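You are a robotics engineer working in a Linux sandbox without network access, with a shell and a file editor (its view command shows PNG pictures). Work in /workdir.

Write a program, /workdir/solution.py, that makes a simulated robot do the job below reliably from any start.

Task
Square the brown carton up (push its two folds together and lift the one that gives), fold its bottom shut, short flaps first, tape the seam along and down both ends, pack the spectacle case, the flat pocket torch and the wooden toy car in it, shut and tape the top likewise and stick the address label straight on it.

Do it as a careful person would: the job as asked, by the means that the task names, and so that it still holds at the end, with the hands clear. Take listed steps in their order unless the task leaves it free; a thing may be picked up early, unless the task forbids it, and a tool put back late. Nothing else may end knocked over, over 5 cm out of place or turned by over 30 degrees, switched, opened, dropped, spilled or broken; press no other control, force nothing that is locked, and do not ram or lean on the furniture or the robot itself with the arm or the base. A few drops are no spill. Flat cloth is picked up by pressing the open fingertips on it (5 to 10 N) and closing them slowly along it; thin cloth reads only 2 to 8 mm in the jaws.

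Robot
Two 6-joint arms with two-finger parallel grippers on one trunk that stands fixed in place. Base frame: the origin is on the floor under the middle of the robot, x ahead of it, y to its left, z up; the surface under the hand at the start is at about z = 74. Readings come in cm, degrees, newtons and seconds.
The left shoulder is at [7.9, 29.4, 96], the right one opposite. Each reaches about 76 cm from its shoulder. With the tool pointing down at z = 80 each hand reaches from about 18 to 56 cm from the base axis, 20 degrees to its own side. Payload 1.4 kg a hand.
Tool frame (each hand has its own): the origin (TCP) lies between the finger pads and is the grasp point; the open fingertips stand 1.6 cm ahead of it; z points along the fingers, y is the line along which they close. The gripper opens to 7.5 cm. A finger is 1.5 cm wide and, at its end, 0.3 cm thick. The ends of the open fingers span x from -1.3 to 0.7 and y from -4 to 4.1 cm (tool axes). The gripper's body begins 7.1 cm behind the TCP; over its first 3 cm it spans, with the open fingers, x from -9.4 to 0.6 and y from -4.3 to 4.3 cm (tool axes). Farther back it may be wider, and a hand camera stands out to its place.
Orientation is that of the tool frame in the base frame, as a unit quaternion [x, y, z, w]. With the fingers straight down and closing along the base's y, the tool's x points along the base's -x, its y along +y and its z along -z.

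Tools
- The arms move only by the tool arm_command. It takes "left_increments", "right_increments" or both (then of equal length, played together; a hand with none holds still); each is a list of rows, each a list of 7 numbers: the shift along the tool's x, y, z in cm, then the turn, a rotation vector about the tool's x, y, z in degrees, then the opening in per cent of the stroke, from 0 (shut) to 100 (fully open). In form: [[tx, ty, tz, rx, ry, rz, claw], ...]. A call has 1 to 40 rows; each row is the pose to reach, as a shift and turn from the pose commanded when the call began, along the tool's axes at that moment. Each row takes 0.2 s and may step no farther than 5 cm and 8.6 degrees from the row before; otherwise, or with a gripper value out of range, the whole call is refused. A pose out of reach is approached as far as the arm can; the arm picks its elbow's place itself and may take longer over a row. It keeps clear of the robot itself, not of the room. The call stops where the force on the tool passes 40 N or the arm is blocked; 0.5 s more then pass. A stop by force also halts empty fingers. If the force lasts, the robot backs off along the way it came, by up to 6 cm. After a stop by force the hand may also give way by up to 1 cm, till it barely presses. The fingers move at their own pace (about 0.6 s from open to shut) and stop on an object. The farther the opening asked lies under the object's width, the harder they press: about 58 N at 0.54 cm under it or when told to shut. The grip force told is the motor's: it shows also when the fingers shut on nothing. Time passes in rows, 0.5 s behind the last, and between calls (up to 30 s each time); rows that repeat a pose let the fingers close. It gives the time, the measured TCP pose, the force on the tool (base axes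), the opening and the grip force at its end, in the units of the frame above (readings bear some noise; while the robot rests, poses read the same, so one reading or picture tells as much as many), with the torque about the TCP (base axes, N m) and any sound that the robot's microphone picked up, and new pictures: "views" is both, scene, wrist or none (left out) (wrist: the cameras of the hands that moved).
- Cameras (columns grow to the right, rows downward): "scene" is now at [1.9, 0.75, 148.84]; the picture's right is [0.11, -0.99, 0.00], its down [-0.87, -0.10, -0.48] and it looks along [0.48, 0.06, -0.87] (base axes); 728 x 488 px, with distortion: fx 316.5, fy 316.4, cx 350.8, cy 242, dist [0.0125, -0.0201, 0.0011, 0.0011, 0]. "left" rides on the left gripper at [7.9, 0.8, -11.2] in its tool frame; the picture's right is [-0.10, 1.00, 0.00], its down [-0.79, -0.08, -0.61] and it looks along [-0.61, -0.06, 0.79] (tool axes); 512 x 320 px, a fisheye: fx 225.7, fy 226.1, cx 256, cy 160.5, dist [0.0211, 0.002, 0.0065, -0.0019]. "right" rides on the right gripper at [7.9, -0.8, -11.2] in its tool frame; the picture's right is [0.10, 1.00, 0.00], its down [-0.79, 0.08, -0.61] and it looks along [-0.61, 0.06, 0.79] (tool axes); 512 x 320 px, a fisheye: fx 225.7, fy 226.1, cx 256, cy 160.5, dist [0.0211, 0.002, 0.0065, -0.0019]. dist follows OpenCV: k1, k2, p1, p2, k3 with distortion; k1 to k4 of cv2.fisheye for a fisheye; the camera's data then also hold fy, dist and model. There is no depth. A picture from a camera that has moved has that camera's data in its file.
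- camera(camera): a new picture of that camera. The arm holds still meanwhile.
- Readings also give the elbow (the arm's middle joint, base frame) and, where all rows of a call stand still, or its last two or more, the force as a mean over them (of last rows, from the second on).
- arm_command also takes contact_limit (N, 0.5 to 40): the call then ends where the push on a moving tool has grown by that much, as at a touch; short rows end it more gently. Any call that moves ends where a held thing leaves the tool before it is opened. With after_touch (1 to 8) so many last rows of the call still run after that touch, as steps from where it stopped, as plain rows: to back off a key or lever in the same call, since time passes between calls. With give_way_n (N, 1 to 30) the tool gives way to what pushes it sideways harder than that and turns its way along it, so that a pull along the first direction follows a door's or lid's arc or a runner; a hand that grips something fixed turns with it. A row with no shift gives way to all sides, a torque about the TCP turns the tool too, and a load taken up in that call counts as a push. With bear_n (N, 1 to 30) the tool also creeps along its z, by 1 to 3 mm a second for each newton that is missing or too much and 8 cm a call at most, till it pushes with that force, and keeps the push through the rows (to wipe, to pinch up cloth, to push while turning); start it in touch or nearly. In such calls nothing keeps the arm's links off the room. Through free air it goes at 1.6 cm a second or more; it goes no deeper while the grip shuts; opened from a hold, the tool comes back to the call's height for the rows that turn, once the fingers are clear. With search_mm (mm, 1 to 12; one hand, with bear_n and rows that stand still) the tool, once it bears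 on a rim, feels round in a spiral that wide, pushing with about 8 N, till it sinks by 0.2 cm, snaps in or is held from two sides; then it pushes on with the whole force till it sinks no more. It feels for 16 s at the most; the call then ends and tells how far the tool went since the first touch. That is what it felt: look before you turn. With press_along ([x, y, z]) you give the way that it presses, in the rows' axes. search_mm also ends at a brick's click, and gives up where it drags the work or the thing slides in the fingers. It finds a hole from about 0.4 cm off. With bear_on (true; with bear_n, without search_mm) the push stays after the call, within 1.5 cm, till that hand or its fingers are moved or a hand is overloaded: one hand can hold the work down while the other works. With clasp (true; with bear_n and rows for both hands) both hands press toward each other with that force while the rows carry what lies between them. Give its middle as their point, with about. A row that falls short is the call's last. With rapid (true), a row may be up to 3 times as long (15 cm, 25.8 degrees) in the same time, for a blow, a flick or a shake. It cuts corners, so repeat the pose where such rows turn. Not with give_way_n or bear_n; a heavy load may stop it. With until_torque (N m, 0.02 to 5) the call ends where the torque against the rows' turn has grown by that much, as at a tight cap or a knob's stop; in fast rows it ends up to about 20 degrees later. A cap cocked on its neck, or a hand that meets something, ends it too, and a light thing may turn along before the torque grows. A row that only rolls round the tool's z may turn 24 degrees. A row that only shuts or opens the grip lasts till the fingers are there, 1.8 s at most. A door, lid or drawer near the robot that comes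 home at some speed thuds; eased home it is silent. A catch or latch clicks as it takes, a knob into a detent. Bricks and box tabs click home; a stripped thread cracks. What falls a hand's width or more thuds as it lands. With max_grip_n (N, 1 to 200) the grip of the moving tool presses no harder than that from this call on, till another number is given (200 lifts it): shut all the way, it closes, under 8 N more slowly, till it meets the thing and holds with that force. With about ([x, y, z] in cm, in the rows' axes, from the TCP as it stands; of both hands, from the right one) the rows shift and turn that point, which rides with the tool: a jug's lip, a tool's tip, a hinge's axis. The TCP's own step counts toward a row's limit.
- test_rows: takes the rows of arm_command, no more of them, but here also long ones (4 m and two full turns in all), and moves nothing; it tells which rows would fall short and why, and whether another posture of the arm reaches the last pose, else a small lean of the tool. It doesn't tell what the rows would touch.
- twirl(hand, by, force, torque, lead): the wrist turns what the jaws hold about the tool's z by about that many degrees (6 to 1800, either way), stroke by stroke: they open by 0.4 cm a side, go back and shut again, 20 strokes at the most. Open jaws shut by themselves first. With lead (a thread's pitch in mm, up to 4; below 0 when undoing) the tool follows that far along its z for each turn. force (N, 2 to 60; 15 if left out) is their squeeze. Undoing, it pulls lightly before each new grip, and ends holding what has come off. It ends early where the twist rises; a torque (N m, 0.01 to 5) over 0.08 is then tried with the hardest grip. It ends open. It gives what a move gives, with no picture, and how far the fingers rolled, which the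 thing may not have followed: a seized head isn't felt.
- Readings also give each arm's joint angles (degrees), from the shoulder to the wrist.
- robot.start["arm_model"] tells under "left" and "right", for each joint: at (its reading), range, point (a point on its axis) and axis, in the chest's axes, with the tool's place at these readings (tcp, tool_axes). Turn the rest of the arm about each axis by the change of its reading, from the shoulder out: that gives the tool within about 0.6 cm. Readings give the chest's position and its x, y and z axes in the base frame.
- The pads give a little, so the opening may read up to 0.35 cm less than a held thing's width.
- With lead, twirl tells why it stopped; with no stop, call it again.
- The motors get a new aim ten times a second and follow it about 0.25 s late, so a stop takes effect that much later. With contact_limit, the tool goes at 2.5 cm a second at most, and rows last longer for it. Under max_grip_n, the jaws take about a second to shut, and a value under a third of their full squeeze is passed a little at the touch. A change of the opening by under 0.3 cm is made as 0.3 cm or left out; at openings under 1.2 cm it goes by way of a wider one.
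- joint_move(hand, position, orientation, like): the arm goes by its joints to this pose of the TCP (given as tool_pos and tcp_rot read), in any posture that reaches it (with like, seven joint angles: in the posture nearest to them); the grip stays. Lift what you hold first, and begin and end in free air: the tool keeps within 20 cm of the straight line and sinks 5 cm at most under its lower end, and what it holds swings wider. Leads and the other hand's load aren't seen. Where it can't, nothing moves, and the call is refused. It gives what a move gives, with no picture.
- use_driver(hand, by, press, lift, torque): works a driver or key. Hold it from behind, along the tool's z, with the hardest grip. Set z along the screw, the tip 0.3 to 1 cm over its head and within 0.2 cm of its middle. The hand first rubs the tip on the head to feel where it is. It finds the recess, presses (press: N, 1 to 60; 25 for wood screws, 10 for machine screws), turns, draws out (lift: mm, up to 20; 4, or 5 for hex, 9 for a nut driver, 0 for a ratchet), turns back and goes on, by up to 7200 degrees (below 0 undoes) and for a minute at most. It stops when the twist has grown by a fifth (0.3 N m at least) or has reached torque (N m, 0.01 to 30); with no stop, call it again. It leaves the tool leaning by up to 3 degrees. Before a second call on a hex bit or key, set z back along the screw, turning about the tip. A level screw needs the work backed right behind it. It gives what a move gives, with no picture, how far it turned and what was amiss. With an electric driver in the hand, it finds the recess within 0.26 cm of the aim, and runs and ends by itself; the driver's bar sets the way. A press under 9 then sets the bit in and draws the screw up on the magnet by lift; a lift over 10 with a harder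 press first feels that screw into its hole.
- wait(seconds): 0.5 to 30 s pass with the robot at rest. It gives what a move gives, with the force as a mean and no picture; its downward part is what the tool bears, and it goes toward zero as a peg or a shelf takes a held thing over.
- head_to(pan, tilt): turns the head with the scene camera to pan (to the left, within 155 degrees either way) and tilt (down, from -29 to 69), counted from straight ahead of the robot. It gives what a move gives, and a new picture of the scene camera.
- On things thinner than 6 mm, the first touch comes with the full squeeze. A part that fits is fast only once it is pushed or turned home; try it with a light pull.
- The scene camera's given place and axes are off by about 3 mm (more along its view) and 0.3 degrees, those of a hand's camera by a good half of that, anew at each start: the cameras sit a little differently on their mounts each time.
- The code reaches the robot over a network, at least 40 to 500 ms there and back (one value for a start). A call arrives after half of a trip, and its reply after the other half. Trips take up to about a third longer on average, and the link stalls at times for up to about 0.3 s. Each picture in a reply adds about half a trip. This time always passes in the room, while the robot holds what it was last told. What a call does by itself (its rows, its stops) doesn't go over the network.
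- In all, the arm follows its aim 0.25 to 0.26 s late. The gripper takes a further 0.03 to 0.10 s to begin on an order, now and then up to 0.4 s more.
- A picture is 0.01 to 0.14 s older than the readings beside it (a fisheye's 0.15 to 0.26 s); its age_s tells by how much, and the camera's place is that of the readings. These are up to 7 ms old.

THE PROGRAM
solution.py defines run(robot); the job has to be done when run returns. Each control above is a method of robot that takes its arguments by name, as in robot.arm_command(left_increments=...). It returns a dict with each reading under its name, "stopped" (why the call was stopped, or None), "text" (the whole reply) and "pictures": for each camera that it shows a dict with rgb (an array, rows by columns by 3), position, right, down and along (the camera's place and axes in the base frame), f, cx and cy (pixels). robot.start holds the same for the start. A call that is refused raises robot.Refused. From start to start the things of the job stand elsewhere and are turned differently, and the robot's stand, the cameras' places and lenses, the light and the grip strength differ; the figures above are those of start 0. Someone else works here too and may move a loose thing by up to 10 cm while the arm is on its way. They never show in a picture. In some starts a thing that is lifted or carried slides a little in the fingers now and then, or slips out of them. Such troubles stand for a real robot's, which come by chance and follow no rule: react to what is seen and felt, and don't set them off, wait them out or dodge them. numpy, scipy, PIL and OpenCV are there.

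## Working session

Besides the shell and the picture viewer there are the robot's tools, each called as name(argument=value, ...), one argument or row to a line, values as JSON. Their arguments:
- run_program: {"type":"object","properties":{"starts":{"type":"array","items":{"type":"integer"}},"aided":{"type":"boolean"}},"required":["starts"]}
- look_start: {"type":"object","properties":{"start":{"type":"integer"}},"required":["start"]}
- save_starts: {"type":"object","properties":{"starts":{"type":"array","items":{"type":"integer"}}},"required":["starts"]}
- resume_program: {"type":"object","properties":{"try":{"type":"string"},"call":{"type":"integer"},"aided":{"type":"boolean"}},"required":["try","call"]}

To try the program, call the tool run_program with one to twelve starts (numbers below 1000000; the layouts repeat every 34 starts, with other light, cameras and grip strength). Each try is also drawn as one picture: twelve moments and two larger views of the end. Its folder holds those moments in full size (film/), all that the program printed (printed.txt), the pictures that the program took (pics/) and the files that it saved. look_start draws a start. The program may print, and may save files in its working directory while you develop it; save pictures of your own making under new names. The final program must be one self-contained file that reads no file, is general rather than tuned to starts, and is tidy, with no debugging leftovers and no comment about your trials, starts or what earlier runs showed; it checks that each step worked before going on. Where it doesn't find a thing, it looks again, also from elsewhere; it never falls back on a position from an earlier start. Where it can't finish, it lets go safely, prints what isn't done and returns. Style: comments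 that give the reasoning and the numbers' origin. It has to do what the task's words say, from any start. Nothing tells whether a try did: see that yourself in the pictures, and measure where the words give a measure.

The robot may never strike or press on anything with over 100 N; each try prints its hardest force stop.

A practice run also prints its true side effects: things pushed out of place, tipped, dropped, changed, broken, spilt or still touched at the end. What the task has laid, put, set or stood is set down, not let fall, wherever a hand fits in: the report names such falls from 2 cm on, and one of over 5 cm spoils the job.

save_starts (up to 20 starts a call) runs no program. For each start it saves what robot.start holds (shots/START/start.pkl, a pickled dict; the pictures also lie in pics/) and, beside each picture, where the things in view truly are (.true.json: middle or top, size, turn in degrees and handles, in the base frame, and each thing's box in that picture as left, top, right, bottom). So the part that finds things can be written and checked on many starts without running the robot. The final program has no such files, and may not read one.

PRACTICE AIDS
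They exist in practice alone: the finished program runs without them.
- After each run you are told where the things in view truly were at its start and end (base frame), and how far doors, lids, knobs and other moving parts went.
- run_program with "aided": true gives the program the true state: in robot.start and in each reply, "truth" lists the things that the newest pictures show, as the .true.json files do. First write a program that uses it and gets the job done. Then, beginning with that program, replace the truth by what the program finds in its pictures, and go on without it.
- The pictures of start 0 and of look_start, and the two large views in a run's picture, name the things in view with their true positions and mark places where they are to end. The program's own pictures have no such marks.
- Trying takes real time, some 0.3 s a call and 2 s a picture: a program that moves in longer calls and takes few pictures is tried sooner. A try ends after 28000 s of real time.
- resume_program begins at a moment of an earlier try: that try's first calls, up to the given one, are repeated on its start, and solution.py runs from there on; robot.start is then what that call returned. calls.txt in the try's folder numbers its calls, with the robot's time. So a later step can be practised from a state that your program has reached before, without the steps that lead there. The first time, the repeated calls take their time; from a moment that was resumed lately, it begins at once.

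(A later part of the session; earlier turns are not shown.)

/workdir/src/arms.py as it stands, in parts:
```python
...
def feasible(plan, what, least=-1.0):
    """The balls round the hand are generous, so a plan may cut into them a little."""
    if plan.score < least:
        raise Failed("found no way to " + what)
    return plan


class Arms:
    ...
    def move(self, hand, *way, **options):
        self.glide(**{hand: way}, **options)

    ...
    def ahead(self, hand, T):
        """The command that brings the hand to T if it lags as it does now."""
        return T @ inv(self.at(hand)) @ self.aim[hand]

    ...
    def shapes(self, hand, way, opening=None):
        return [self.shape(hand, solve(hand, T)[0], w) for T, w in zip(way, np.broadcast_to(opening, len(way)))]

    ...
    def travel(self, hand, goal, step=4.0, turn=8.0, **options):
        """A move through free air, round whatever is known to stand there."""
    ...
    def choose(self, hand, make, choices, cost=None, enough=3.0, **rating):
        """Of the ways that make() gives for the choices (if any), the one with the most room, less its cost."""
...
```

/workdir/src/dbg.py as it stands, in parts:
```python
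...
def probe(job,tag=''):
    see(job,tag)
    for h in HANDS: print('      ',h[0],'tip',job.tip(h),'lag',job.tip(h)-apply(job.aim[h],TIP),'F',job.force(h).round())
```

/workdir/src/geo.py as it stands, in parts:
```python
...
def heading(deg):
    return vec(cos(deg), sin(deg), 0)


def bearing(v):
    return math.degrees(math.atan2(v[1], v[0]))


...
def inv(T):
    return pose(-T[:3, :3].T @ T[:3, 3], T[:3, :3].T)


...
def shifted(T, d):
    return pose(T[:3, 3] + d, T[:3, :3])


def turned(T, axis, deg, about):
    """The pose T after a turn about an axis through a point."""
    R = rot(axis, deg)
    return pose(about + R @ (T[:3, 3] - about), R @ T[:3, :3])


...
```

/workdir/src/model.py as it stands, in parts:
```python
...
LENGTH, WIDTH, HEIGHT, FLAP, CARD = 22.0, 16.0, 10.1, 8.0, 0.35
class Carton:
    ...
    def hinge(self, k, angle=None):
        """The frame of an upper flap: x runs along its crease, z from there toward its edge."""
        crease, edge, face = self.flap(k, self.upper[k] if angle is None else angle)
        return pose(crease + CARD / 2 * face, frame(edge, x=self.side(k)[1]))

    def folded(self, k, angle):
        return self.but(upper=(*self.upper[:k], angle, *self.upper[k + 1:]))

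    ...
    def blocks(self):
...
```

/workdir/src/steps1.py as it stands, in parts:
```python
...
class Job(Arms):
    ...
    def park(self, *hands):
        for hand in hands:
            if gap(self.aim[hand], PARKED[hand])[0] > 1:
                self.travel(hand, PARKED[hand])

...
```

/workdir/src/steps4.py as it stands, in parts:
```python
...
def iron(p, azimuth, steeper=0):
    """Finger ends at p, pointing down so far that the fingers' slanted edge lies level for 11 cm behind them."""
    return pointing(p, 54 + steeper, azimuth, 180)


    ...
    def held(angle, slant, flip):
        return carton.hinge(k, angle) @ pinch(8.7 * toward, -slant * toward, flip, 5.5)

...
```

```bash
cd /workdir; cat src/steps4.py src/dbg.py src/e30.py src/e31.py src/e32.py
```

```text
# ---------------------------------------------------------------- shutting an end
LONG_REST = 44  # where the long flaps spring back to
KEPT = 0.57  # the share of a bend that a crease keeps if it has lasted 10 s


def iron(p, azimuth, steeper=0):
    """Finger ends at p, pointing down so far that the fingers' slanted edge lies level for 11 cm behind them."""
    return pointing(p, 54 + steeper, azimuth, 180)


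def bend_right_flap(job):
    """Takes the right short flap by its edge and bends it in as far as the hand fits between the long flaps.

    A push could not begin this: the finger ends slide on the flaps from about 8 degrees on, and the soft tube shears away.
    """
    carton = job.carton

    def way(last, *choice):
        held = [carton.hinge(0, share * last) @ pinch(*choice, reach=7.2) for share in (0, 0.3, 0.55, 0.8, 1)]
        return [shifted(held[0], 4.5 * Z)] + held

    work = [carton.but(shear=90).folded(0, 90).blocks()] * 6
    plan = feasible(job.choose("right", way, [(55, 50, 45), (-3, -1.5, 0, 1.5, 3), range(-30, 31, 10), (1, -1)], enough=2.0,
                               opening=[OPEN] * 2 + [0.4] * 4, skip=["carton"], work=work,
                               cost=lambda last, along, slant, flip: 0.1 * (55 - last)), "bend a short flap")
    job.opening["right"] = OPEN
    job.travel("right", plan.way[0])
    job.move("right", job.ahead("right", plan.way[1]), step=1.5)
    job.jaws("right", 0)
    if job.width("right") < 0.12:
        raise Failed("missed the short flap")
    job.move("right", *plan.way[2:], step=1.2, turn=4)
    job.call("wait", seconds=10)
    job.move("right", *plan.way[4:2:-1], step=1.2, turn=5)
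    job.put_carton(carton.folded(0, KEPT * plan.choice[0]))
    off_flap(job, "right", 0)


def iron_right_flap(job, last):
    """Presses straight down on the bent flap's edge, which needs no second hand. Down between the walls, the
    flap squares the tube, and it keeps it so."""
    carton, first = job.carton.but(shear=90), job.carton.upper[0]
    angles = (first, first, 50, 70, 88, last)
    tips = [carton.on_flap(0, a, FLAP) + 4.3 * carton.seam + up * Z for a, up in zip(angles, (2.5, -0.7, -0.7, -0.7))]
    tips += [carton.on_flap(0, 88, 4.5), carton.on_flap(0, last, 6)]

    def way(swing, steeper):
        return [iron(p, bearing(carton.seam) + swing, steeper * share) for p, share in zip(tips, (0, 0, 0, 0, 0.4, 1))]

    plan = feasible(job.choose("right", way, [(0, -8, 8), (10, 15, 20)], opening=0, skip=["carton"],
                               work=[carton.folded(0, 170).blocks()] * 6, cost=lambda swing, _: 0.05 * abs(swing)), "press a short flap")
    job.opening["right"] = 0
    job.travel("right", plan.way[0])
    job.move("right", *[job.ahead("right", T) for T in plan.way[1:]], step=1.2)
    job.call("wait", seconds=10)
    if TRACE: probe(job, 'ironed')
    job.move("right", *plan.way[4::-1], step=1.5)
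    job.put_carton(carton.folded(0, KEPT * last))


def push_left_flap(job, last):
    """The left hand pushes its short flap in, close to the near long flap by which the right hand holds the carton."""
    angles = (-10, 0, 25, 50, 75, 90, last)
    cartons = [job.carton.folded(2, max(a, 0)) for a in angles]

    def way(pitch, steeper, swing, roll):
        found = [pointing(job.carton.on_flap(2, a, 6.3, 3.5, 1.5 if a < 0 else 0.3), pitch + steeper * max(a, 0) / last,
                          bearing(job.carton.seam) - swing, roll) for a in angles]
        return found + [shifted(found[3], 4 * Z)]

    plan = feasible(job.choose("left", way, [(15, 30), (15, 30, 45), (0, 15, 30), range(-90, 91, 45)], opening=0, enough=2.5,
                               cost=lambda pitch, steeper, swing, roll: 0.02 * swing + 0.005 * abs(roll), skip=["carton"],
                               work=[c.blocks() for c in cartons + cartons[3:4]], mates=[job.body("right")] * 8), "fold a short flap")
    job.opening["left"] = 0
    job.travel("left", plan.way[0])
    pushes = [loaded("left", job.ahead("left", T), (-4 * job.carton.flap(2, a)[2], T[:3, 3])) for T, a in zip(plan.way[2:], angles[2:])]
    job.move("left", job.ahead("left", plan.way[1]), *pushes, step=1.2)
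    job.call("wait", seconds=5)
    job.move("left", *plan.way[5:2:-1], plan.way[-1], step=1.5)
    job.put_carton(job.carton.folded(2, KEPT * last))


def still_there(job):
    before = job.carton
    return gap(see_again(job).T, before.T)[0] < 1.5


def pinch_long_flap(job, k):
    """Takes a long flap near its left end, from along its crease, and gives the hand's pose for any angle of it."""
    carton, toward = job.carton, (1 if k == 1 else -1)
    first = carton.upper[k]

    def held(angle, slant, flip):
        return carton.hinge(k, angle) @ pinch(8.7 * toward, -slant * toward, flip, 5.5)

    def way(*choice):
        return [drawn_back(held(first, *choice), 5.5)] + [held(angle, *choice) for angle in (first, 30, 55, 78)]

    shut = carton.folded(0, 90).folded(2, 90)
    work = [shut.folded(k, a).blocks() for a in (first, first, 30, 55, 70)]
    plan = feasible(job.choose("left", way, [(90, 80, 70, 60, 50), (1, -1)], opening=[5, 5, 1, 1, 1], skip=["carton"],
                               work=work, mates=[job.body("right")] * 5, cost=lambda slant, flip: 0.01 * (90 - slant)),
                    "take a long flap", -2)
    job.opening["left"] = 5.5
    job.travel("left", plan.way[0])
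    job.move("left", job.ahead("left", plan.way[1]), step=1.5)
    job.jaws("left", 0)
    if job.width("left") < 0.12:
        raise Failed("missed a long flap")
    return lambda angle: held(angle, *plan.choice)


def spread_near_flap(job):
    """The right hand bends its flap out of the way and leaves it."""
    grip = inv(job.carton.hinge(3)) @ job.aim["right"]
    job.move("right", *[job.carton.hinge(3, SPREAD * share) @ grip for share in (0.5, 1)], step=1.2, turn=5, hold=8)
    job.put_carton(job.carton.folded(3, 0.45 * SPREAD))
    job.move("right", job.carton.hinge(3) @ grip, step=1.2, turn=5)
    off_flap(job, "right", 3)


def hold_short_flaps(job, held):
    """Lays the slanted edge of the right hand's fingers across both short flaps and presses them level.

    Left as they spring back, they would jam the first long flap.
    """
    carton = job.carton
    level = carton.middle + (HEIGHT / 2 - 0.1) * Z - 2.8 * carton.across

    def way(swing):
        T = iron(level + 5.6 * carton.seam, bearing(carton.seam) + swing)
        return [shifted(T, up * Z) for up in (11, 6, 0)]

    work = [carton.blocks()] + [carton.folded(0, 120).folded(2, 120).folded(1, a).blocks() for a in (0, 20)]
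    plan = feasible(job.choose("right", way, [range(-16, 17, 4)], opening=0, skip=["carton"], work=work,
                               mates=job.shapes("left", [held(32)] * 3), cost=lambda swing: 0.05 * abs(swing)), "hold the short flaps")
    job.opening["right"] = 0
    job.travel("right", plan.way[0])
    low = job.ahead("right", plan.way[2])
    job.move("right", loaded("right", low, (-7 * Z, level)), step=1.2, hold=2)
    return plan.way[0]


def finish_long_flap(job, k, held, start):
    """Folds as far as the finger under the flap allows, and waits there: a crease keeps more of a bend that lasts."""
    job.move("left", *[held(a) for a in np.linspace(start, 79, 6)[1:]], step=1.2, turn=4)
    job.call("wait", seconds=10)
    job.move("left", held(60), held(LONG_REST), step=1.2, turn=5)
    job.jaws("left", 3)
    job.move("left", drawn_back(held(LONG_REST), 6), step=1.5)
    job.put_carton(job.carton.folded(k, LONG_REST))


def press_long_flaps(job):
    """Presses the long flaps down with a finger on each, near their left ends, and stays there."""
    carton = job.carton
    shut = carton.but(upper=None)
    top = carton.middle + (HEIGHT / 2 + CARD) * Z - 7 * carton.seam
    plan = feasible(job.choose("left", lambda pitch: [pointing(top + up * Z, pitch, bearing(carton.seam)) for up in (7.5, 0)],
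                               [(25, 35, 45, 55)], cost=lambda pitch: 0.02 * abs(pitch - 38), opening=OPEN, skip=["carton"],
                               work=[carton.blocks(), shut.blocks()]), "press the long flaps")
    job.opening["left"] = OPEN
    job.travel("left", plan.way[0])
    job.settle({"left": plan.way[0]}, turn=True)
    low = job.ahead("left", plan.way[1])
    job.move("left", low, loaded("left", low, (-16 * Z, top)), step=1, hold=2)
    # Nearer to the seam the fingers have more lever on the flaps.
    job.opening["left"] = 3
    job.move("left", loaded("left", low, (-14 * Z, top)), hold=4)
    if job.tip("left")[2] > top[2] + 1.6:
        raise Failed("the long flaps do not go down")
    job.put_carton(shut)


def shut_end(job):
    """Short flaps, then long flaps. The left hand is left holding them down."""
    bend_right_flap(job)
    see_again(job, 8)
    # The goods leave room for the flaps to go 16 degrees past level.
    last = 106 if job.carton.lower is None else 120
    iron_right_flap(job, last)
    see_again(job)
    take_near_flap(job, [at_bench(job, job.carton, 90)])
    steer(job, "right")
    see_again(job)
    push_left_flap(job, last)
    see_again(job)
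    held = pinch_long_flap(job, 1)
    spread_near_flap(job)
    see_again(job)
    above = hold_short_flaps(job, held)
    job.move("left", held(15), held(32), step=1.2, turn=4)
    job.move("right", above, step=2)
    job.put_carton(job.carton.folded(0, 88).folded(2, 88))
    job.park("right")
    finish_long_flap(job, 1, held, 32)
    still_there(job)
    finish_long_flap(job, 3, pinch_long_flap(job, 3), job.carton.upper[3])
    press_long_flaps(job)


# ---------------------------------------------------------------- taping
GUN_WEIGHT, GUN_MIDDLE = 4.5, vec(-13, 4.5, 0)
END = LENGTH / 2 + CARD + ROLLER  # from the carton's middle to the roller on an end wall
TAIL = 5.0  # the tape goes this far down the ends, as on the leaflet


class Seam:
    """The roller's place is given by how far it is along the seam, from the middle toward the left end, and how high
    over the top. The gun hangs nose down and leans back by so many degrees."""

    def __init__(self, carton):
        self.top, self.way = carton.middle + (HEIGHT / 2 + CARD) * Z, -carton.seam

    def hand(self, along, height, lean, forward=0.0, down=0.0):
        """The command for that pose of the gun, with these pushes (N) at the roller."""
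        nose = self.way * sin(lean) - Z * cos(lean)
        G = pose(self.top + along * self.way + height * Z, frame(cross(Z, self.way), x=nose))
        return loaded("right", G @ TAPING_GRIP, (forward * self.way - down * Z, G[:3, 3]), (GUN_WEIGHT * Z, apply(G, GUN_MIDDLE)))

    def roller(self, job):
        p = (job.at("right") @ inv(TAPING_GRIP))[:3, 3] - self.top
        return p @ self.way, p[2]


def pin_plan(job, seam, lean):
    """The left finger ends on the far long flap, clear of the gun's way over the left half."""
    run = [(1, ROLLER, -10), (6, ROLLER, -10), (END, ROLLER, -20), (END + 2, -1, lean), (END, -TAIL, lean), (END + 5, -TAIL, lean + 20)]
    mates = job.shapes("right", [seam.hand(*stage) for stage in run])
    carton = job.carton

    def way(along, pitch, azimuth, roll):
        return [pointing(seam.top + along * seam.way + 5.8 * carton.across, pitch, azimuth, roll)] * len(run)

    return feasible(job.choose("left", way, [(-2, 2, 6, 9), (20, 35, 50), range(-125, -39, 15), (0, -45, 45, -90, 90)],
                               cost=lambda along, pitch, azimuth, roll: 0.003 * abs(roll) + 0.02 * abs(along - 3), opening=0,
                               skip=["carton"], work=[carton.blocks()] * len(run), mates=mates), "hold the carton for the tape", -2)


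def tape_seam(job):
    """Up the right end, along the seam and down the left end, where the blade cuts the tape."""
    grip = take_gun(job, lambda place: TAPING_GRIP)
    still_there(job)
    seam = Seam(job.carton)
    lean = next((a for a in (-52, -49, -46) if all(solve("right", seam.hand(END, z, a, -2.5))[1] > 3 for z in (-1, -TAIL))), -44)
    pin = pin_plan(job, seam, lean).way[0]

    def go(*stages, step=0.6, **options):
        job.move("right", *[seam.hand(*stage) for stage in stages], step=step, turn=3, **options)
        if TRACE: print("   go", np.round(stages[-1], 1), np.round(seam.roller(job), 1), true_roller(job, seam), job.now["text"].partition("heard:")[2].split("\n")[0])

    # The wrist gives 1.4 cm a newton along the seam, so a push of 3 N finds the wall wherever it exactly is.
    job.travel("right", seam.hand(-END - 5, -TAIL, 8), step=2.5, turn=5)
    go((-END, -TAIL, 8, 3), step=1, hold=2)
    wall = seam.roller(job)[0]
    go((-END, -1.6, 8, 3))
    for height in np.arange(-1.2, 3.7, 0.4):
        go((-END, height, 8, 3))
        if seam.roller(job)[0] > wall + 1.5:
            break
    else:
        raise Failed("the roller did not get over the carton's edge")
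    go((-7, height, 3, 0, 5), (-4, height, -3, 0, 5))
    level = seam.roller(job)[1]
    go((1, level, -10, 0, 4.5))
    # Half the seam holds the flaps, so the left hand can make way.
    job.move("left", shifted(job.at("left"), 2 * Z + 2 * seam.way), shifted(job.at("left"), 5 * Z + 6 * seam.way))
    job.opening["left"] = 0
    job.travel("left", shifted(pin, 4 * Z))
    job.move("left", loaded("left", job.ahead("left", pin), (-11 * Z, apply(pin, TIP))), step=1, hold=2)
    # The roller runs out over the edge and comes back onto the wall from there.
    under = level - ROLLER
    go((8, level, -12, 0, 4.5), (END - 1, level, -18, 0, 4.5))
    go((END + 0.5, level, -20, 0, 4))
    go((END + 2, under - 0.3, -25), (END + 1.5, under - 1.2, lean))
    go((END, under - 1.2, lean, -2.5), hold=2)
    go((END, under - TAIL, lean, -2.5))
    for tilt in range(lean + 8, -5, 6):
        go((END, under - TAIL, tilt, -2.5))
        if "snap" in job.now["text"]:
            break
    go((END + 6, under - TAIL, tilt), (END + 6, 6, tilt / 2), step=1.5)
    job.move("left", shifted(job.at("left"), 5 * Z))
    return grip


def lay_gun_down(job):
    set_down(job, "tape gun", "right", TAPING_GRIP, job.gun_spot)

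import pickle, json, time, os, sys, itertools, traceback
np.set_printoptions(precision=1, suppress=True, linewidth=170)
VERBOSE=False; DRY=False; TRUTH={}; LOG=[]; KEEP={}; RESUME=None; JOB=[]
def snapshot(s): return pickle.dumps(({k:v for k,v in vars(s).items() if k not in('robot','now')},KEEP)) if False else pickle.dumps((plain({k:v for k,v in vars(s).items() if k not in('robot','now','random')}),plain(KEEP)))
def plain(v):
    if isinstance(v,Block): return ('#B',v.T,v.half*2)
    if isinstance(v,Carton): return ('#C',v.T,v.shear,v.upper,v.lower)
    if isinstance(v,dict): return {k:plain(x) for k,x in v.items()}
    if isinstance(v,list): return [plain(x) for x in v]
    return v
def unplain(v):
    if isinstance(v,tuple) and v and isinstance(v[0],str) and v[0] in('#B','#C'): return (Block if v[0]=='#B' else Carton)(*v[1:])
    if isinstance(v,dict): return {k:unplain(x) for k,x in v.items()}
    if isinstance(v,list): return [unplain(x) for x in v]
    return v
_note=Arms.note
def note(s,r):
    if r.get('truth') and (r.get('pictures') or {}).get('scene') is not None:
        for k in [k for k,v in TRUTH.items() if 'now' in v]: del TRUTH[k]
    for t in r.get('truth') or []: TRUTH[t['name'].replace('brown carton ','')]=t
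    LOG.append({k:v for k,v in r.items() if k!='pictures'})
    if 'heard:' in r.get('text',''):
        heard=r['text'].split('heard:')[1].split('\n')[0].strip()
        if heard not in('rip','nothing'): print('   heard',len(LOG)-1,heard[:60])
    return _note(s,r)
Arms.note=note
def mark(tag):
    s=JOB[0]; LOG[-1]['job']=snapshot(s); LOG[-1]['known']=dict(TRUTH); LOG[-1]['tag']=tag
    print(f"== {tag} #{len(LOG)-1} t{s.now['t']:.0f} cpu{time.process_time():.0f}")
_play=Arms.play
def play(s,paths,**k):
    for h,p in paths.items():
        m=min(solve(h,T)[1] for T in p)
        if m<-1: print('  !! margin',len(LOG),h,round(m,1),solve(h,min(p,key=lambda T:solve(h,T)[1]))[0].round(),[f.name for f in traceback.extract_stack() if f.name not in('play','glide','move','jaws','follow','travel','settle')][-1])
    try: _play(s,paths,**k)
    finally:
        r=s.now; LOG[-1]['job']=snapshot(s)
        notes=[l for l in r['text'].split('\n') if l and not any(l.startswith(w) for w in('t:','left_','right_','chest','head pan','left joints allow','right joints allow','stops so far','heard'))]
        for h,p in paths.items():
            M=s.at(h); LOG[-1][h+'_cmd']=p[-1]
            if VERBOSE or r['stopped'] or notes: print(f"#{len(LOG)-1} t{r['t']:.0f} {h[0]}",M[:3,3].round(1),'e',(M[:3,3]-p[-1][:3,3]).round(1),round(gap(M,p[-1])[1]),'F',s.force(h).round(),'w',s.width(h),(r['stopped'] or '')[:90],' | '.join(notes)[:140])
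Arms.play=play
_init=Job.__init__
def init(s,robot):
    _init(s,robot); JOB[:]=[s]
    if RESUME:
        import base64,zlib
        R=pickle.loads(zlib.decompress(base64.b64decode(RESUME))); TRUTH.update(R['truth'])
        j,k=pickle.loads(R['job']); vars(s).update(unplain(j)); KEEP.update(unplain(k))
    LOG[-1].update(job=snapshot(s),known=dict(TRUTH))
Job.__init__=init
WHY={}
def why(s,hand,way,opening=None,skip=(),work=None,mates=None,**k):
    out=[]; held=len(s.load[hand])
    for i,(T,w) in enumerate(zip(way,np.broadcast_to(opening,len(way)))):
        q,m=solve(hand,T); j=np.minimum(q-Q_LO,Q_HI-q); out.append((m/5,i,'q%d=%d'%(j.argmin(),q[j.argmin()]) if j.min()<=m+1e-6 else 'reach'))
        b=s.shape(hand,q,w); rest=np.delete(b[held:],FINGER_ENDS,0); ids=np.delete(np.arange(len(b)-held),FINGER_ENDS)
        for n,ks in s.blocks.items():
            if n not in skip: out.append((room(b,ks),i,n))
        out.append((own_room(hand,b),i,'own')); out.append((2.5*((rest[:,2]-rest[:,3]).min()-TABLE),i,'table'))
        for n,blk in enumerate(work[i] if work else()):
            d=blk.distance(rest[:,:3])-rest[:,3]; out.append((2.5*d.min(),i,'work%d/ball%d'%(n,ids[d.argmin()])))
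        if mates: out.append((apart(b,mates[i])-ARMS_APART,i,'mate'))
    return '%s %s@%d=%.1f'%(hand[0],*min(out)[:0:-1],min(out)[0])
_choose=Arms.choose
def choose(s,hand,make,choices,cost=None,enough=3.0,**k):
    p=_choose(s,hand,make,choices,cost,enough,**k)
    if p.way: WHY[id(p.way)]=(p.way,why(s,hand,p.way,**k))
    return p
Arms.choose=choose
_feasible=feasible
def feasible(plan,what,least=-1.0):
    ways=plan.way.values() if isinstance(plan.way,dict) else [plan.way]
    if VERBOSE or DRY or plan.score<0 or KEEP.get('plans'): print('  plan',round(float(plan.score),1),what,tuple(plan.choice.values()) if isinstance(plan.choice,dict) else plan.choice,*[WHY.get(id(w),'--')[1] for w in ways])
    return _feasible(plan,what,least)
def state(tag=''):
    t=TRUTH; c=t.get('brown carton',{})
    g=lambda k:round(t[k]['now']) if k in t else '-'
    if c: print('   TRUTH',tag,c.get('centre'),c.get('yaw'),c.get('tilt'),'walls',*[g(k+' wall') for k in('left','back','right')],'bot',*[g(k+' bottom flap') for k in('left','right','front','back')],'top',*[g(k+' top flap') for k in('left','right','front','back')])
def see(job,tag=''):
    if not DRY: job.look(); state(tag)
_see=Job.see_carton
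def see_carton(s,guess,*a,**k):
    K=_see(s,guess,*a,**k); c=TRUTH.get('brown carton')
    if K is None: print('   carton not seen')
    elif c:
        e=min([K.side(i)[0]+.17*K.side(i)[2]-c['centre'] for i in(1,3)],key=np.linalg.norm); w=[TRUTH[n]['now'] for n in('left wall','right wall') if n in TRUTH]
        print('   seen',K.middle,round(bearing(K.seam)),round(K.shear),'moved',(K.middle-guess.middle)[:2],'err',e,round(wrap(bearing(K.seam)-c['yaw'],180)),'true shear',w[:1],'tilt',c['tilt'])
    return K
Job.see_carton=see_carton
def traced(f):
    def g(job,*a,**k):
        r=f(job,*a,**k)
        if KEEP.get('plans'): see(job)
        mark(f.__name__ if f.__name__!='repeated' else 'moved '+a[0]); return r
    return g
for _n in 'bend_right_flap iron_right_flap push_left_flap spread_near_flap hold_short_flaps finish_long_flap lay_gun_down move_good move_gun slide_carton square_up stand_up set_square shut_end tape_seam turn_over pack_good stick_label'.split():
    if _n in globals(): globals()[_n]=traced(globals()[_n])
TRACE=False
def true_roller(job,seam):
    if DRY or TRACE<2: return ''
    job.look(); g=TRUTH.get('blue tape gun'); G=job.at('right')@inv(TAPING_GRIP); d=vec(*g['centre'])-apply(G,[-14.15,5,0]); return vec(d@seam.way,d@cross(seam.way,Z),d[2])
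def dry_patch():
    n=[0]
    def roller(s,job): n[0]+=2; return n[0],1.2
    Seam.roller=roller
def finish():
    pickle.dump(LOG,open('log.pkl','wb')); print(' '*2600)
def run(robot):
    job=Job(robot)
    try: main(job)
    except Exception as e:
        print('FAILED',repr(e),[f'{f.name}:{f.lineno}' for f in traceback.extract_tb(e.__traceback__)[2:] if f.name not in('g','repeated','feasible','play','glide','move')]); KEEP['failed']=repr(e)
    if not DRY: job.call('head_to',pan=150,tilt=-20); finish()
def probe(job,tag=''):
    see(job,tag)
    for h in HANDS: print('      ',h[0],'tip',job.tip(h),'lag',job.tip(h)-apply(job.aim[h],TIP),'F',job.force(h).round())
def main(job):
    job.search(*KINDS); job.bench=choose_bench(job); mark('survey')
    square_up(job); job.park('right'); stand_up(job); set_square(job); see(job,'end')
    job.park('left'); ready_gun(job)
def main(job):
    job.search(*KINDS); job.bench=choose_bench(job); job.put_carton(at_bench(job,Carton(job.bench),90))
    for n in GOODS:
        if out_of_the_way(job,n,job.places[n])<0: job.remove(n)
    job.put('tape gun',gun_at(*gun_ready(job).choice))
    for low in ((0,0,0,0),None):
        job.put_carton(at_bench(job,Carton(job.bench,lower=low),90))
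        shut_end(job); tape_seam(job); lay_gun_down(job); job.park(*HANDS)
def main(job):
    global TRACE; TRACE=2; KEEP['plans']=1
    if job.carton.upper[0]>10: globals()['bend_right_flap']=lambda job:0
    shut_end(job)
    tape_seam(job); lay_gun_down(job); job.park(*HANDS); see(job,'end')
```

```bash
cd /workdir; ./show 053 170 60; cat tools/resume.py; sed -n 1,239p src/see.py
```

```text
## 053_start3
   seen [ 48.  -20.8  87. ] -66 85 moved [1.2 0.6] err [ 0.1  0.3 -0. ] -1 true shear [83.9] tilt 90
  plan 2.2 press a short flap (0, 10) r q3=77@0=2.2
   TRUTH ironed [40.4, -23.5, 87.1] -68.0 90 walls 88 92 88 bot 0 111 -1 -2 top -1 1 0 1
       l tip [  9.5  54.4 102.1] lag [ 0.   0.  -0.2] F [-1.  1.  0.]
       r tip [ 50.7 -26.7  89.9] lag [ 0.4 -0.7  0.9] F [ 1. -0.  4.]
   TRUTH  [40.4, -23.6, 87.1] -68.0 90 walls 87 93 87 bot 0 66 -1 -2 top - 1 0 1
== iron_right_flap #7 t156 cpu1
   seen [ 48.4 -20.7  87. ] -69 90 moved [0.4 0.1] err [ 0.3 -0.1 -0. ] -1 true shear [87.4] tilt 90
  plan 1.1 take the near flap (8, 30, 1) r q3=80@0=1.6
   seen [ 50.  -21.1  87. ] -73 90 moved [ 1.6 -0.4] err [ 0.5 -0.2 -0.2] -1 true shear [86.8] tilt 89
  plan 0.9 fold a short flap (15, 30, 15, 0) l mate@6=1.2
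   TRUTH  [41.6, -23.6, 87.2] -72.0 90 walls 87 93 87 bot 77 66 -4 -2 top -1 1 0 -
== push_left_flap #17 t184 cpu2
   seen [ 49.7 -21.2  87. ] -74 90 moved [-0.3 -0.1] err [ 0.3  0.1 -0.2] -2 true shear [86.9] tilt 90
  plan 0.9 take a long flap (80, -1) l work4/ball3@4=1.0
   TRUTH  [41.4, -23.7, 87.2] -73.0 90 walls 88 92 88 bot 73 66 -19 1 top -1 - 0 1
== spread_near_flap #26 t197 cpu3
   seen [ 49.5 -21.3  87. ] -74 90 moved [-0.3 -0.1] err [ 0.2  0.2 -0.2] -1 true shear [87.7] tilt 90
  plan -0.5 hold the short flaps (1, 8) r work10/ball22@2=-0.1
   TRUTH  [41.4, -23.8, 87.2] -72.0 90 walls 88 92 88 bot 89 93 -20 1 top -1 1 0 1
== hold_short_flaps #30 t206 cpu3
#31 t207 l [ 54.4 -11.   97.5] e [2.  0.4 0.7] 26 F [ 2. -2.  2.] w 0.26  left hand out of reach, approached as far as the arm can: row 3 (row 3: the arm would meet the o
#32 t208 r [ 47.7 -26.7  93. ] e [ -0.3   0.1 -11.5] 2 F [1. 0. 6.] w 0.0  right hand out of reach, approached as far as the arm can: row 1 (row 1: the arm would meet the
FAILED Failed('found no free way for the right arm') ['shut_end:1713', 'park:950', 'travel:607', 'route:603']
# tools/resume.py RUN(_startN) TAG[:nth]|logidx
import sys,pickle,glob,base64,zlib
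d=glob.glob(f'/workdir/runs/{sys.argv[1]}*')[0]; L=pickle.load(open(d+'/log.pkl','rb'))
n=int([l for l in open(d+'/calls.txt') if l[0].isdigit()][-1].split()[0]); off=n-(len(L)-1)
a=sys.argv[2] if len(sys.argv)>2 else str(len(L)-2)
if a.isdigit(): i=int(a)
else:
    tag,_,k=a.partition(':'); i=[j for j,l in enumerate(L) if l.get('tag')==tag][int(k or -1)]
R={'truth':{}}
for l in L[:i+1]:
    R['job']=l.get('job',R.get('job')); R['truth'].update(l.get('known',{}))
    for t in l.get('truth') or []: R['truth'][t['name'].replace('brown carton ','')]=t
print("RESUME=%r"%base64.b64encode(zlib.compress(pickle.dumps(R))))
print(f'resume try {d.split("/")[-1]} call {i+off} (logidx {i})',file=sys.stderr)


# ---------------------------------------------------------------- seeing
# Colours as log(red / green) and log(blue / green), less those of the table. That cancels the
# light and the camera's cast: what is left varies by about 0.03.
TINTS = {"table": (0, 0), "card": (0.4, -0.16), "tape": (0.6, -0.5), "red": (0.98, 0.28), "blue": (-0.22, 0.55),
         "lime": (-0.6, -0.5), "grey": (0.17, 0.17), "floor": (0.7, 0)}


def log_colours(rgb):
    c = np.log(cv2.GaussianBlur(rgb, (0, 0), 0.8).astype(np.float32) + 4)
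    return np.dstack([c[..., 0] - c[..., 1], c[..., 2] - c[..., 1], c[..., 1]])


def table_colour(rgb):
    """The colour of the dull green table, or None if hardly any of it shows."""
    c = log_colours(rgb)
    green = (np.abs(c[..., 0] + 0.18) < 0.15) & (np.abs(c[..., 1] + 0.3) < 0.2)
    return np.median(c[green], 0) if green.mean() > 0.03 else None


def corners(block):
    return apply(block.T, np.array(list(itertools.product((-1, 1), repeat=3))) * block.half)


def prism(T, outline, low, high):
    """The points of an outline in the xy plane of T, at two heights."""
    return apply(T, [[x, y, z] for x, y in outline for z in (low, high)])


def oblong(length, width, round_by=0.0):
    return [(i * (length / 2 - a), j * (width / 2 - b)) for i in (-1, 1) for j in (-1, 1)
            for a, b in ((round_by, 0), (0, round_by))]


def circle(x, y, radius):
    return [(x + radius * cos(a), y + radius * sin(a)) for a in range(0, 360, 20)]


def lying(x, y, yaw):
    return pose([x, y, TABLE], rot(Z, yaw))


def grown(mask, by):
    return cv2.dilate(mask.astype(np.uint8), cv2.getStructuringElement(cv2.MORPH_ELLIPSE, (2 * by + 1,) * 2)) > 0


class Sight(View):
    """A view whose pixels are sorted by colour. Things are found by fitting their outlines to these."""

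    def __init__(self, pic, table):
        super().__init__(pic)
        c = log_colours(self.rgb) - table
        self.light = c[..., 2]
        self.kinds = np.argmin([np.hypot(c[..., 0] - a, c[..., 1] - b) for a, b in TINTS.values()], 0)
        # The fingers are so dark that their tint means nothing.
        self.kinds[self.light < -2.0] = list(TINTS).index("grey")

    def mask(self, *names):
        return np.isin(self.kinds, [list(TINTS).index(name) for name in names])

    def draw(self, solids, window=None, zoom=1):
        """The silhouette of convex solids, each given by its points, within a window (x, y, width, height)."""
        x, y, w, h = window or (0, 0, *self.kinds.shape[::-1])
        canvas = np.zeros((h * zoom, w * zoom), np.uint8)
        px = ((self.project(np.vstack(solids)) - (x, y) + 0.5) * zoom - 0.5) * 16
        for part in np.split(px.round().astype(np.int32), np.cumsum([len(s) for s in solids])[:-1]):
            cv2.fillConvexPoly(canvas, cv2.convexHull(part), 1, shift=4)
        return canvas

    def behind(self, spheres, margin=1.5):
        """The pixels that these balls may cover."""
        cube = np.array([unit(d) for d in itertools.product((-1, 0, 1), repeat=3) if any(d)])
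        ahead = [b for b in spheres if (b[:3] - self.T[:3, 3]) @ self.T[:3, 2] > b[3] + margin]
        return self.draw([b[:3] + (b[3] + margin) * cube for b in ahead]) > 0 if ahead else self.kinds < 0

    def blobs(self, mask, z, least):
        """The middles, on the level z, of the three largest patches that cover at least so many square cm."""
        _, _, stats, middles = cv2.connectedComponentsWithStats(mask.astype(np.uint8))
        found = []
        for i in 1 + np.argsort(-stats[1:, 4])[:3]:
            p = self.on_plane(middles[i], z * Z)[0]
            if stats[i, 4] * (np.linalg.norm(p - self.T[:3, 3]) / self.K[0, 0]) ** 2 > least:
                found.append(p)
        return found

    def fit(self, score, solids, starts, spread):
        """The parameters whose silhouette gathers the most score (1 for the thing, -1 against it, 0 unknown).

        The search begins at the best of the starts; what the picture leaves open stays there. Also gives
        the shares of the silhouette that speak for it and against it.
        """
        score, spread = score.astype(np.float32), np.asarray(spread, float)
        start = np.asarray(max(starts, key=lambda p: score[self.draw(solids(*p)) > 0].sum()), float)
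        window = cv2.boundingRect(grown(self.draw(solids(*start)), 25).astype(np.uint8))
        x, y, w, h = window
        if not w:
            return start, 0.0, 1.0
        zoom = 3 if w * h < 12000 else 2
        fine = cv2.resize(score[y:y + h, x:x + w], None, fx=zoom, fy=zoom)

        def loss(p):
            inside = self.draw(solids(*p), window, zoom)
            return 5 * np.sum(((p - start) / spread) ** 2) - cv2.mean(fine, inside)[0] * cv2.countNonZero(inside) / zoom**2

        best = start
        for size in (1, -0.5, 0.25):
            simplex = np.vstack([best, best + np.diag(spread * size)])
            options = dict(initial_simplex=simplex, xatol=0.05, fatol=0.5, maxfev=70 * len(start))
            best = minimize(loss, best, method="Nelder-Mead", options=options).x
        inside = fine[self.draw(solids(*best), window, zoom) > 0]
        return (best, np.mean(inside > 0.5), np.mean(inside < -0.5)) if len(inside) else (start, 0.0, 1.0)

    def search(self, score, solids, seeds, yaws, least):
        """The pose on the table of a thing whose solids(pose) lie round one of the seeds, or None."""
        for p in seeds:
            found, share, against = self.fit(score, lambda *place: solids(lying(*place)),
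                                             [(p[0], p[1], yaw) for yaw in yaws], (2, 2, 12))
            if share > least and against < 0.12:
                return lying(*found)
        return None

    def table(self):
        """The outline of the table top in the base frame."""
        solid = cv2.morphologyEx(self.mask("table").astype(np.uint8), cv2.MORPH_OPEN, np.ones((7, 7)))
        hull = cv2.convexHull(cv2.findNonZero(solid))
        return cv2.convexHull(self.on_plane(hull[:, 0], TABLE * Z)[:, :2].astype(np.float32))


# The things to pack: colour and size.
GOODS = {"spectacle case": ("red", (14.8, 5.2, 3.4)), "wooden toy car": ("lime", (9.6, 4.9, 3.8)),
         "flat pocket torch": ("blue", (10.0, 5.0, 3.0))}


def good_solids(name, T):
    length, width, height = GOODS[name][1]
    if name == "wooden toy car":  # a low body between the wheels, with a cabin on it
        return [prism(T, oblong(9.2, 3.2), 1.0, 2.3), prism(T, oblong(3.4, 2.8), 2.3, height - 0.2)]
    return [prism(T, oblong(length, width, 0.7), 0.4, height - 0.4)]


def find_good(name, sight, allowed):
    own = sight.mask(GOODS[name][0]) & allowed
    seeds = sight.blobs(own, TABLE + 2, 12)
    return sight.search(own * 1.0 - sight.mask("table"), partial(good_solids, name), seeds, range(0, 180, 15), 0.45)


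# The tape gun's frame has its origin in the roller, x from the handle toward the roller, y to the side
# of the roll, and z along the roller. Sizes from the pictures.
ROLLER, ROLL, ROLL_RADIUS, HANDLE_Y, GUN_HALF = 1.2, vec(-10.45, 5.75, 0), 5.3, 3.2, 2.9


def gun_solids(G):
    handle = [(x - 23.05, y + HANDLE_Y) for x, y in oblong(13.1, 2.2)]
    return [prism(G, circle(*ROLL[:2], ROLL_RADIUS), -2.45, 2.45), prism(G, handle, -1.6, 1.6)]


def gun_blocks(G):
    return [Block(G @ pose([-8, 5, 0]), (18, 12.5, 5.8)), Block(G @ pose([-23, HANDLE_Y, 0]), (13, 2.4, 3.4))]


def find_gun(sight, allowed):
    own = sight.mask("tape", "blue") & allowed
    from_roll = pose(GUN_HALF * Z - ROLL)
    seeds = sight.blobs(sight.mask("tape") & allowed, TABLE + 4, 25)
    T = sight.search(own * 1.0 - sight.mask("table"), lambda T: gun_solids(T @ from_roll), seeds, range(0, 360, 10), 0.6)
    return None if T is None else T @ from_roll


def flat_solids(T):
    return [prism(T, oblong(LENGTH + WIDTH, HEIGHT + 2 * FLAP - 0.3), 0.1, 1.1)]


def find_flat_carton(sight, allowed):
    """The middle of the flat carton, with x along its walls toward the robot's right."""
    own = sight.mask("card") & allowed
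    seeds = sight.blobs(own, TABLE + 1, 300)
    return sight.search(own * 1.0 - sight.mask("table"), flat_solids, seeds, range(-170, -9, 10), 0.5)


# The label, with x toward its yellow head, lies on top of its feeder and juts out at the other end.
LABEL, FEEDER = (11.4, 7.6), (11.8, 12.0, 7.5)


def label_solids(T):
    return [prism(T, oblong(*LABEL), 0, 0)]


def feeder_blocks(label):
    return [Block(label @ pose([2.6, 0, -FEEDER[2] / 2]), FEEDER), Block(label, (*LABEL, 0.2))]


def find_label(sight, allowed):
    z = TABLE + FEEDER[2]
    white = sight.mask("grey") & (sight.light > 0.15) & allowed
    head = sight.mask("tape") & grown(white, 6)
    # Closing the mask fills the print in.
    own = ~grown(~grown(white | head, 3), 3)
    for p in sight.blobs(head, z, 2):
        def solids(T):
            return [prism(T @ pose([-4.7, 0, 0]), oblong(*LABEL), FEEDER[2], FEEDER[2])]
        T = sight.search(own * 2.0 - 1, solids, [p], range(0, 360, 10), 0.85)
        if T is not None:
            return T @ pose([-4.7, 0, FEEDER[2]])
    return None


# The leaflet stands like a roof, with x pointing away from the robot: its width, front foot, ridge and back foot.
LEAFLET, FOOT, RIDGE, BACK = 42.0, vec(-10.4, 0, 0), vec(5.3, 0, 26.5), vec(8.9, 0, 0)


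def leaflet_solids(T):
    return [apply(T, [p + side * LEAFLET / 2 * Y for side in (-1, 1) for p in (FOOT, RIDGE, BACK)])]


def leaflet_blocks(T):
    return [Block(T @ pose((p + RIDGE) / 2, frame(RIDGE - p, y=Y)), (0.6, LEAFLET, np.linalg.norm(RIDGE - p)))
            for p in (FOOT, BACK)]


def find_leaflet(sight, allowed):
    own = (sight.mask("grey") & (sight.light > 0.1) | sight.mask("card", "tape")) & allowed
    seeds = sight.blobs(own, TABLE + 3, 150)
    return sight.search(own * 1.0 - sight.mask("table"), leaflet_solids, seeds, range(-40, 41, 10), 0.1)


def upright_blocks(size, T):
    return [Block(T @ pose(size[2] / 2 * Z), size)]


# For each thing: how it is found, its outline for the cameras and its room for the arms. They are looked
# for in this order, since the later ones share colours with the earlier ones.
Kind = namedtuple("Kind", "find solids blocks")
KINDS = {"carton": Kind(find_flat_carton, flat_solids, partial(upright_blocks, (LENGTH + WIDTH, HEIGHT + 2 * FLAP, 1.2))),
         "tape gun": Kind(find_gun, gun_solids, gun_blocks),
         **{name: Kind(partial(find_good, name), partial(good_solids, name), partial(upright_blocks, size))
            for name, (_, size) in GOODS.items()},
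         "leaflet": Kind(find_leaflet, leaflet_solids, leaflet_blocks),
         "label": Kind(find_label, label_solids, feeder_blocks)}
```

```bash
cd /workdir; cat > src/e35.py <<'E'
def main(job):
    grip=inv(job.carton.hinge(1,0))@job.aim['left']
    job.park('right')
    for a in (10,20,30,40,55,70):
        job.move('left',job.carton.hinge(1,a)@grip,step=1.2,turn=4); probe(job,str(a))
E
./build e35 053 spread_near_flap
```

```text
resume try 053_start3 call 80 (logidx 26)
```

resume_program(
  try="053_start3",
  call=80,
  aided=true,
)

```text
start 3: the program ran to its end; ended at 212 s after 14 calls; force stops 0; side effects: lost carton back bottom is still touched; picture: runs/055_start3/film.png
truly, at the start (base frame, cm): brown carton middle [47.0, -17.0, 74.2], turned -90.0 degrees; spectacle case middle [41.6, 19.4, 75.7], turned -20.0 degrees; brown carton inside top [42.5, -17.0, 82.3], turned -90.0 degrees; flat pocket torch middle [54.1, 8.8, 75.5], turned -91.0 degrees; wooden toy car middle [31.1, 7.2, 75.9], turned 86.0 degrees; address label middle [66.5, 8.0, 81.5], turned -90.0 degrees; brown carton front bottom flap middle [37.9, -17.0, 74.2], turned to 0.0 degrees (shut 90.0, open 0.0); brown carton left bottom flap middle [38.3, -14.0, 74.8], turned to 0.0 degrees (shut 90.0, open 0.0); brown carton back bottom flap middle [37.9, -33.0, 75.1], turned to 0.0 degrees (shut 90.0, open 0.0); brown carton left wall middle [47.0, -14.0, 74.8], turned to 2.0 degrees (shut 90.0, open 0.0); brown carton back wall middle [47.0, -33.0, 75.1], turned to 178.0 degrees (shut 90.0, open 0.0); brown carton left top flap middle [55.7, -14.0, 74.8], turned to 0.0 degrees (shut 90.0, open 0.0); brown carton front top flap middle [56.1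, -17.0, 74.2], turned to 0.0 degrees (shut 90.0, open 0.0); brown carton back top flap middle [56.1, -33.0, 75.1], turned to 0.0 degrees (shut 90.0, open 0.0)
truly, at the end (base frame, cm): brown carton middle [40.8, -27.4, 86.4], turned -61.0 degrees; brown carton front top flap middle [43.2, -26.1, 77.7], turned to 14.7 degrees (shut 90.0, open 0.0); brown carton right top flap middle [54.7, -32.4, 79.4], turned to 0.8 degrees (shut 90.0, open 0.0); carton leaflet middle [84.9, -31.0, 87.3], turned -90.0 degrees
truly, parts that move: brown carton front bottom flap turns from 90 (shut) to 0 (open) degrees: 0 at the start, -39.9 to 0 on the way, -18.7 at the end; brown carton left bottom flap turns from 90 (shut) to 0 (open) degrees: 0 at the start, -0.2 to 124.2 on the way, 74.1 at the end; brown carton back bottom flap turns from 90 (shut) to 0 (open) degrees: 0 at the start, -1.5 to 8 on the way, 8 at the end; brown carton left wall turns from 90 (shut) to 0 (open) degrees: 2 at the start, 2 to 90.4 on the way, 90.4 at the end; brown carton back wall turns from 90 (shut) to 0 (open) degrees: 178 at the start, 89.6 to 178 on the way, 89.6 at the end; brown carton left top flap turns from 90 (shut) to 0 (open) degrees: 0 at the start, -10.9 to 0 on the way, -10.9 at the end; brown carton front top flap turns from 90 (shut) to 0 (open) degrees: 0 at the start, -0.5 to 14.7 on the way, 14.7 at the end; brown carton back top flap turns from 90 (shut) to 0 (open) degrees: 0 at the start, 0 to 1.5 on the way, 0.6 at the end
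```

```bash
cd /workdir; ./show 055 170 60; ls runs/055*/pics | tail -3
```

```text
## 055_start3
   TRUTH 10 [41.0, -24.2, 87.2] -73.0 89 walls 90 90 90 bot 73 66 -19 7 top -1 - 2 1
       l tip [ 54.2 -12.7  97.7] lag [-0.3 -0.   0.2] F [ 3. -1.  4.]
       r tip [  9.4 -54.3 102.4] lag [-0.   0.1  0. ] F [-1.  0. -1.]
   TRUTH 20 [39.4, -24.5, 87.2] -75.0 87 walls 90 90 90 bot 73 66 -19 7 top -1 - 6 1
       l tip [ 52.5 -13.4  98.1] lag [-1.1 -0.5  0.9] F [ 1.  4. 10.]
       r tip [  9.4 -54.3 102.4] lag [-0.   0.1  0. ] F [ 1.  1. -1.]
   TRUTH 30 [38.7, -25.0, 86.9] -74.0 85 walls 90 90 90 bot 73 66 -19 8 top -1 - 11 1
       l tip [ 51.5 -13.9  98.2] lag [-1.3 -0.8  1.4] F [-0.  4. 14.]
       r tip [  9.4 -54.3 102.4] lag [-0.  0.  0.] F [-0.  0. -1.]
   TRUTH 40 [38.6, -25.6, 86.7] -72.0 83 walls 90 90 90 bot 73 66 -19 8 top -1 - 13 1
       l tip [ 50.8 -14.4  98.5] lag [-1.3 -1.   2.3] F [-3.  6. 14.]
       r tip [  9.4 -54.3 102.4] lag [-0.  0.  0.] F [ 0.  1. -0.]
   TRUTH 55 [39.4, -26.7, 86.5] -67.0 80 walls 90 90 90 bot 73 67 -19 8 top -5 1 14 1
       l tip [ 50.2 -14.7  99. ] lag [-1.  -1.   3.8] F [-3.  4. 18.]
       r tip [  9.4 -54.3 102.4] lag [-0.  0.  0.] F [-0.  1. -0.]
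   TRUTH 70 [40.8, -27.4, 86.4] -61.0 79 walls 90 90 90 bot 74 67 -19 8 top -11 - 15 1
       l tip [ 49.8 -14.7  99.2] lag [-0.7 -0.8  5.4] F [-5.  5. 21.]
       r tip [  9.4 -54.3 102.4] lag [-0.  0.  0.] F [-0.  2. -2.]
121_scene.png
122_scene.json
122_scene.png
```

```bash
cd /workdir; python3 - <<'E'
s=open('src/steps4.py').read()
old=s[s.index("    level = carton.middle + (HEIGHT / 2 - 0.1) * Z - 2.8"):s.index("    job.opening[\"right\"] = 0\n    job.travel(\"right\", plan.way[0])\n    low = job.ahead(\"right\", plan.way[2])")]
new='''    level = carton.middle + (HEIGHT / 2 - 0.1) * Z

    def way(swing, lean, aside):
        edge = level - aside * carton.across
        T = turned(iron(edge + 5.6 * heading(bearing(carton.seam) + swing), bearing(carton.seam) + swing), carton.seam, lean, edge)
        return [shifted(T, up * Z) for up in (11, 6, 0)]

    work = [carton.blocks()] + [carton.folded(0, 120).folded(2, 120).folded(1, a).blocks() for a in (0, 20)]
    plan = feasible(job.choose("right", way, [(0, 8, 16), (0, 10, 20), (0, 1, 2, 3)], opening=0, skip=["carton"], work=work,
                               mates=job.shapes("left", [held(32)] * 3), cost=lambda swing, lean, aside: 0.02 * (swing + lean)),
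                    "hold the short flaps")
'''
s=s.replace(old,new)
open('src/steps4.py','w').write(s)
E
./build e31; LIM=5 ./py tools/dry.py -v 3 | grep -v '^ *==' | grep -v tip | cut -c1-150
```

```text
3: t444 calls 167 cpu 5 bench 46 -20 -55 moves 0
   plan 2.0 bend a short flap (55, -1.5, 30, 1) r work10/ball25@5=2.2
   plan 2.0 press a short flap (-8, 15) r q3=76@0=2.4
   plan 1.6 take the near flap (8, 30, 1) r work10/ball3@3=2.4
   plan 1.0 fold a short flap (30, 15, 30, -45) l mate@7=1.8
   plan 0.9 take a long flap (80, -1) l work4/ball3@4=1.0
   plan -0.3 hold the short flaps (8, 20, 2) r mate@2=0.2
   plan 0.8 take a long flap (80, 1) l work4/ball6@4=0.9
   plan 2.9 press the long flaps (35,) l work4/ball11@1=7.8
   plan 1.0 hold the carton for the tape (2, 20, -95, -45) l mate@3=1.1
   plan 2.0 bend a short flap (55, -3, 10, 1) r q3=77@0=2.1
   plan 2.6 press a short flap (-8, 10) r q5=-100@0=3.4
   plan 1.9 take the near flap (8, 0, 1) r work7/ball3@3=2.1
   plan 2.3 fold a short flap (15, 30, 0, -45) l work7/ball14@6=2.8
   plan 0.9 take a long flap (80, -1) l work3/ball3@4=1.0
   plan -0.3 hold the short flaps (8, 20, 2) r mate@2=0.2
   plan 0.8 take a long flap (80, 1) l work3/ball6@4=0.9
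   plan 2.9 press the long flaps (35,) l wooden toy car@1=6.2
   plan 0.8 hold the carton for the tape (6, 20, -95, -45) l mate@1=1.0
```

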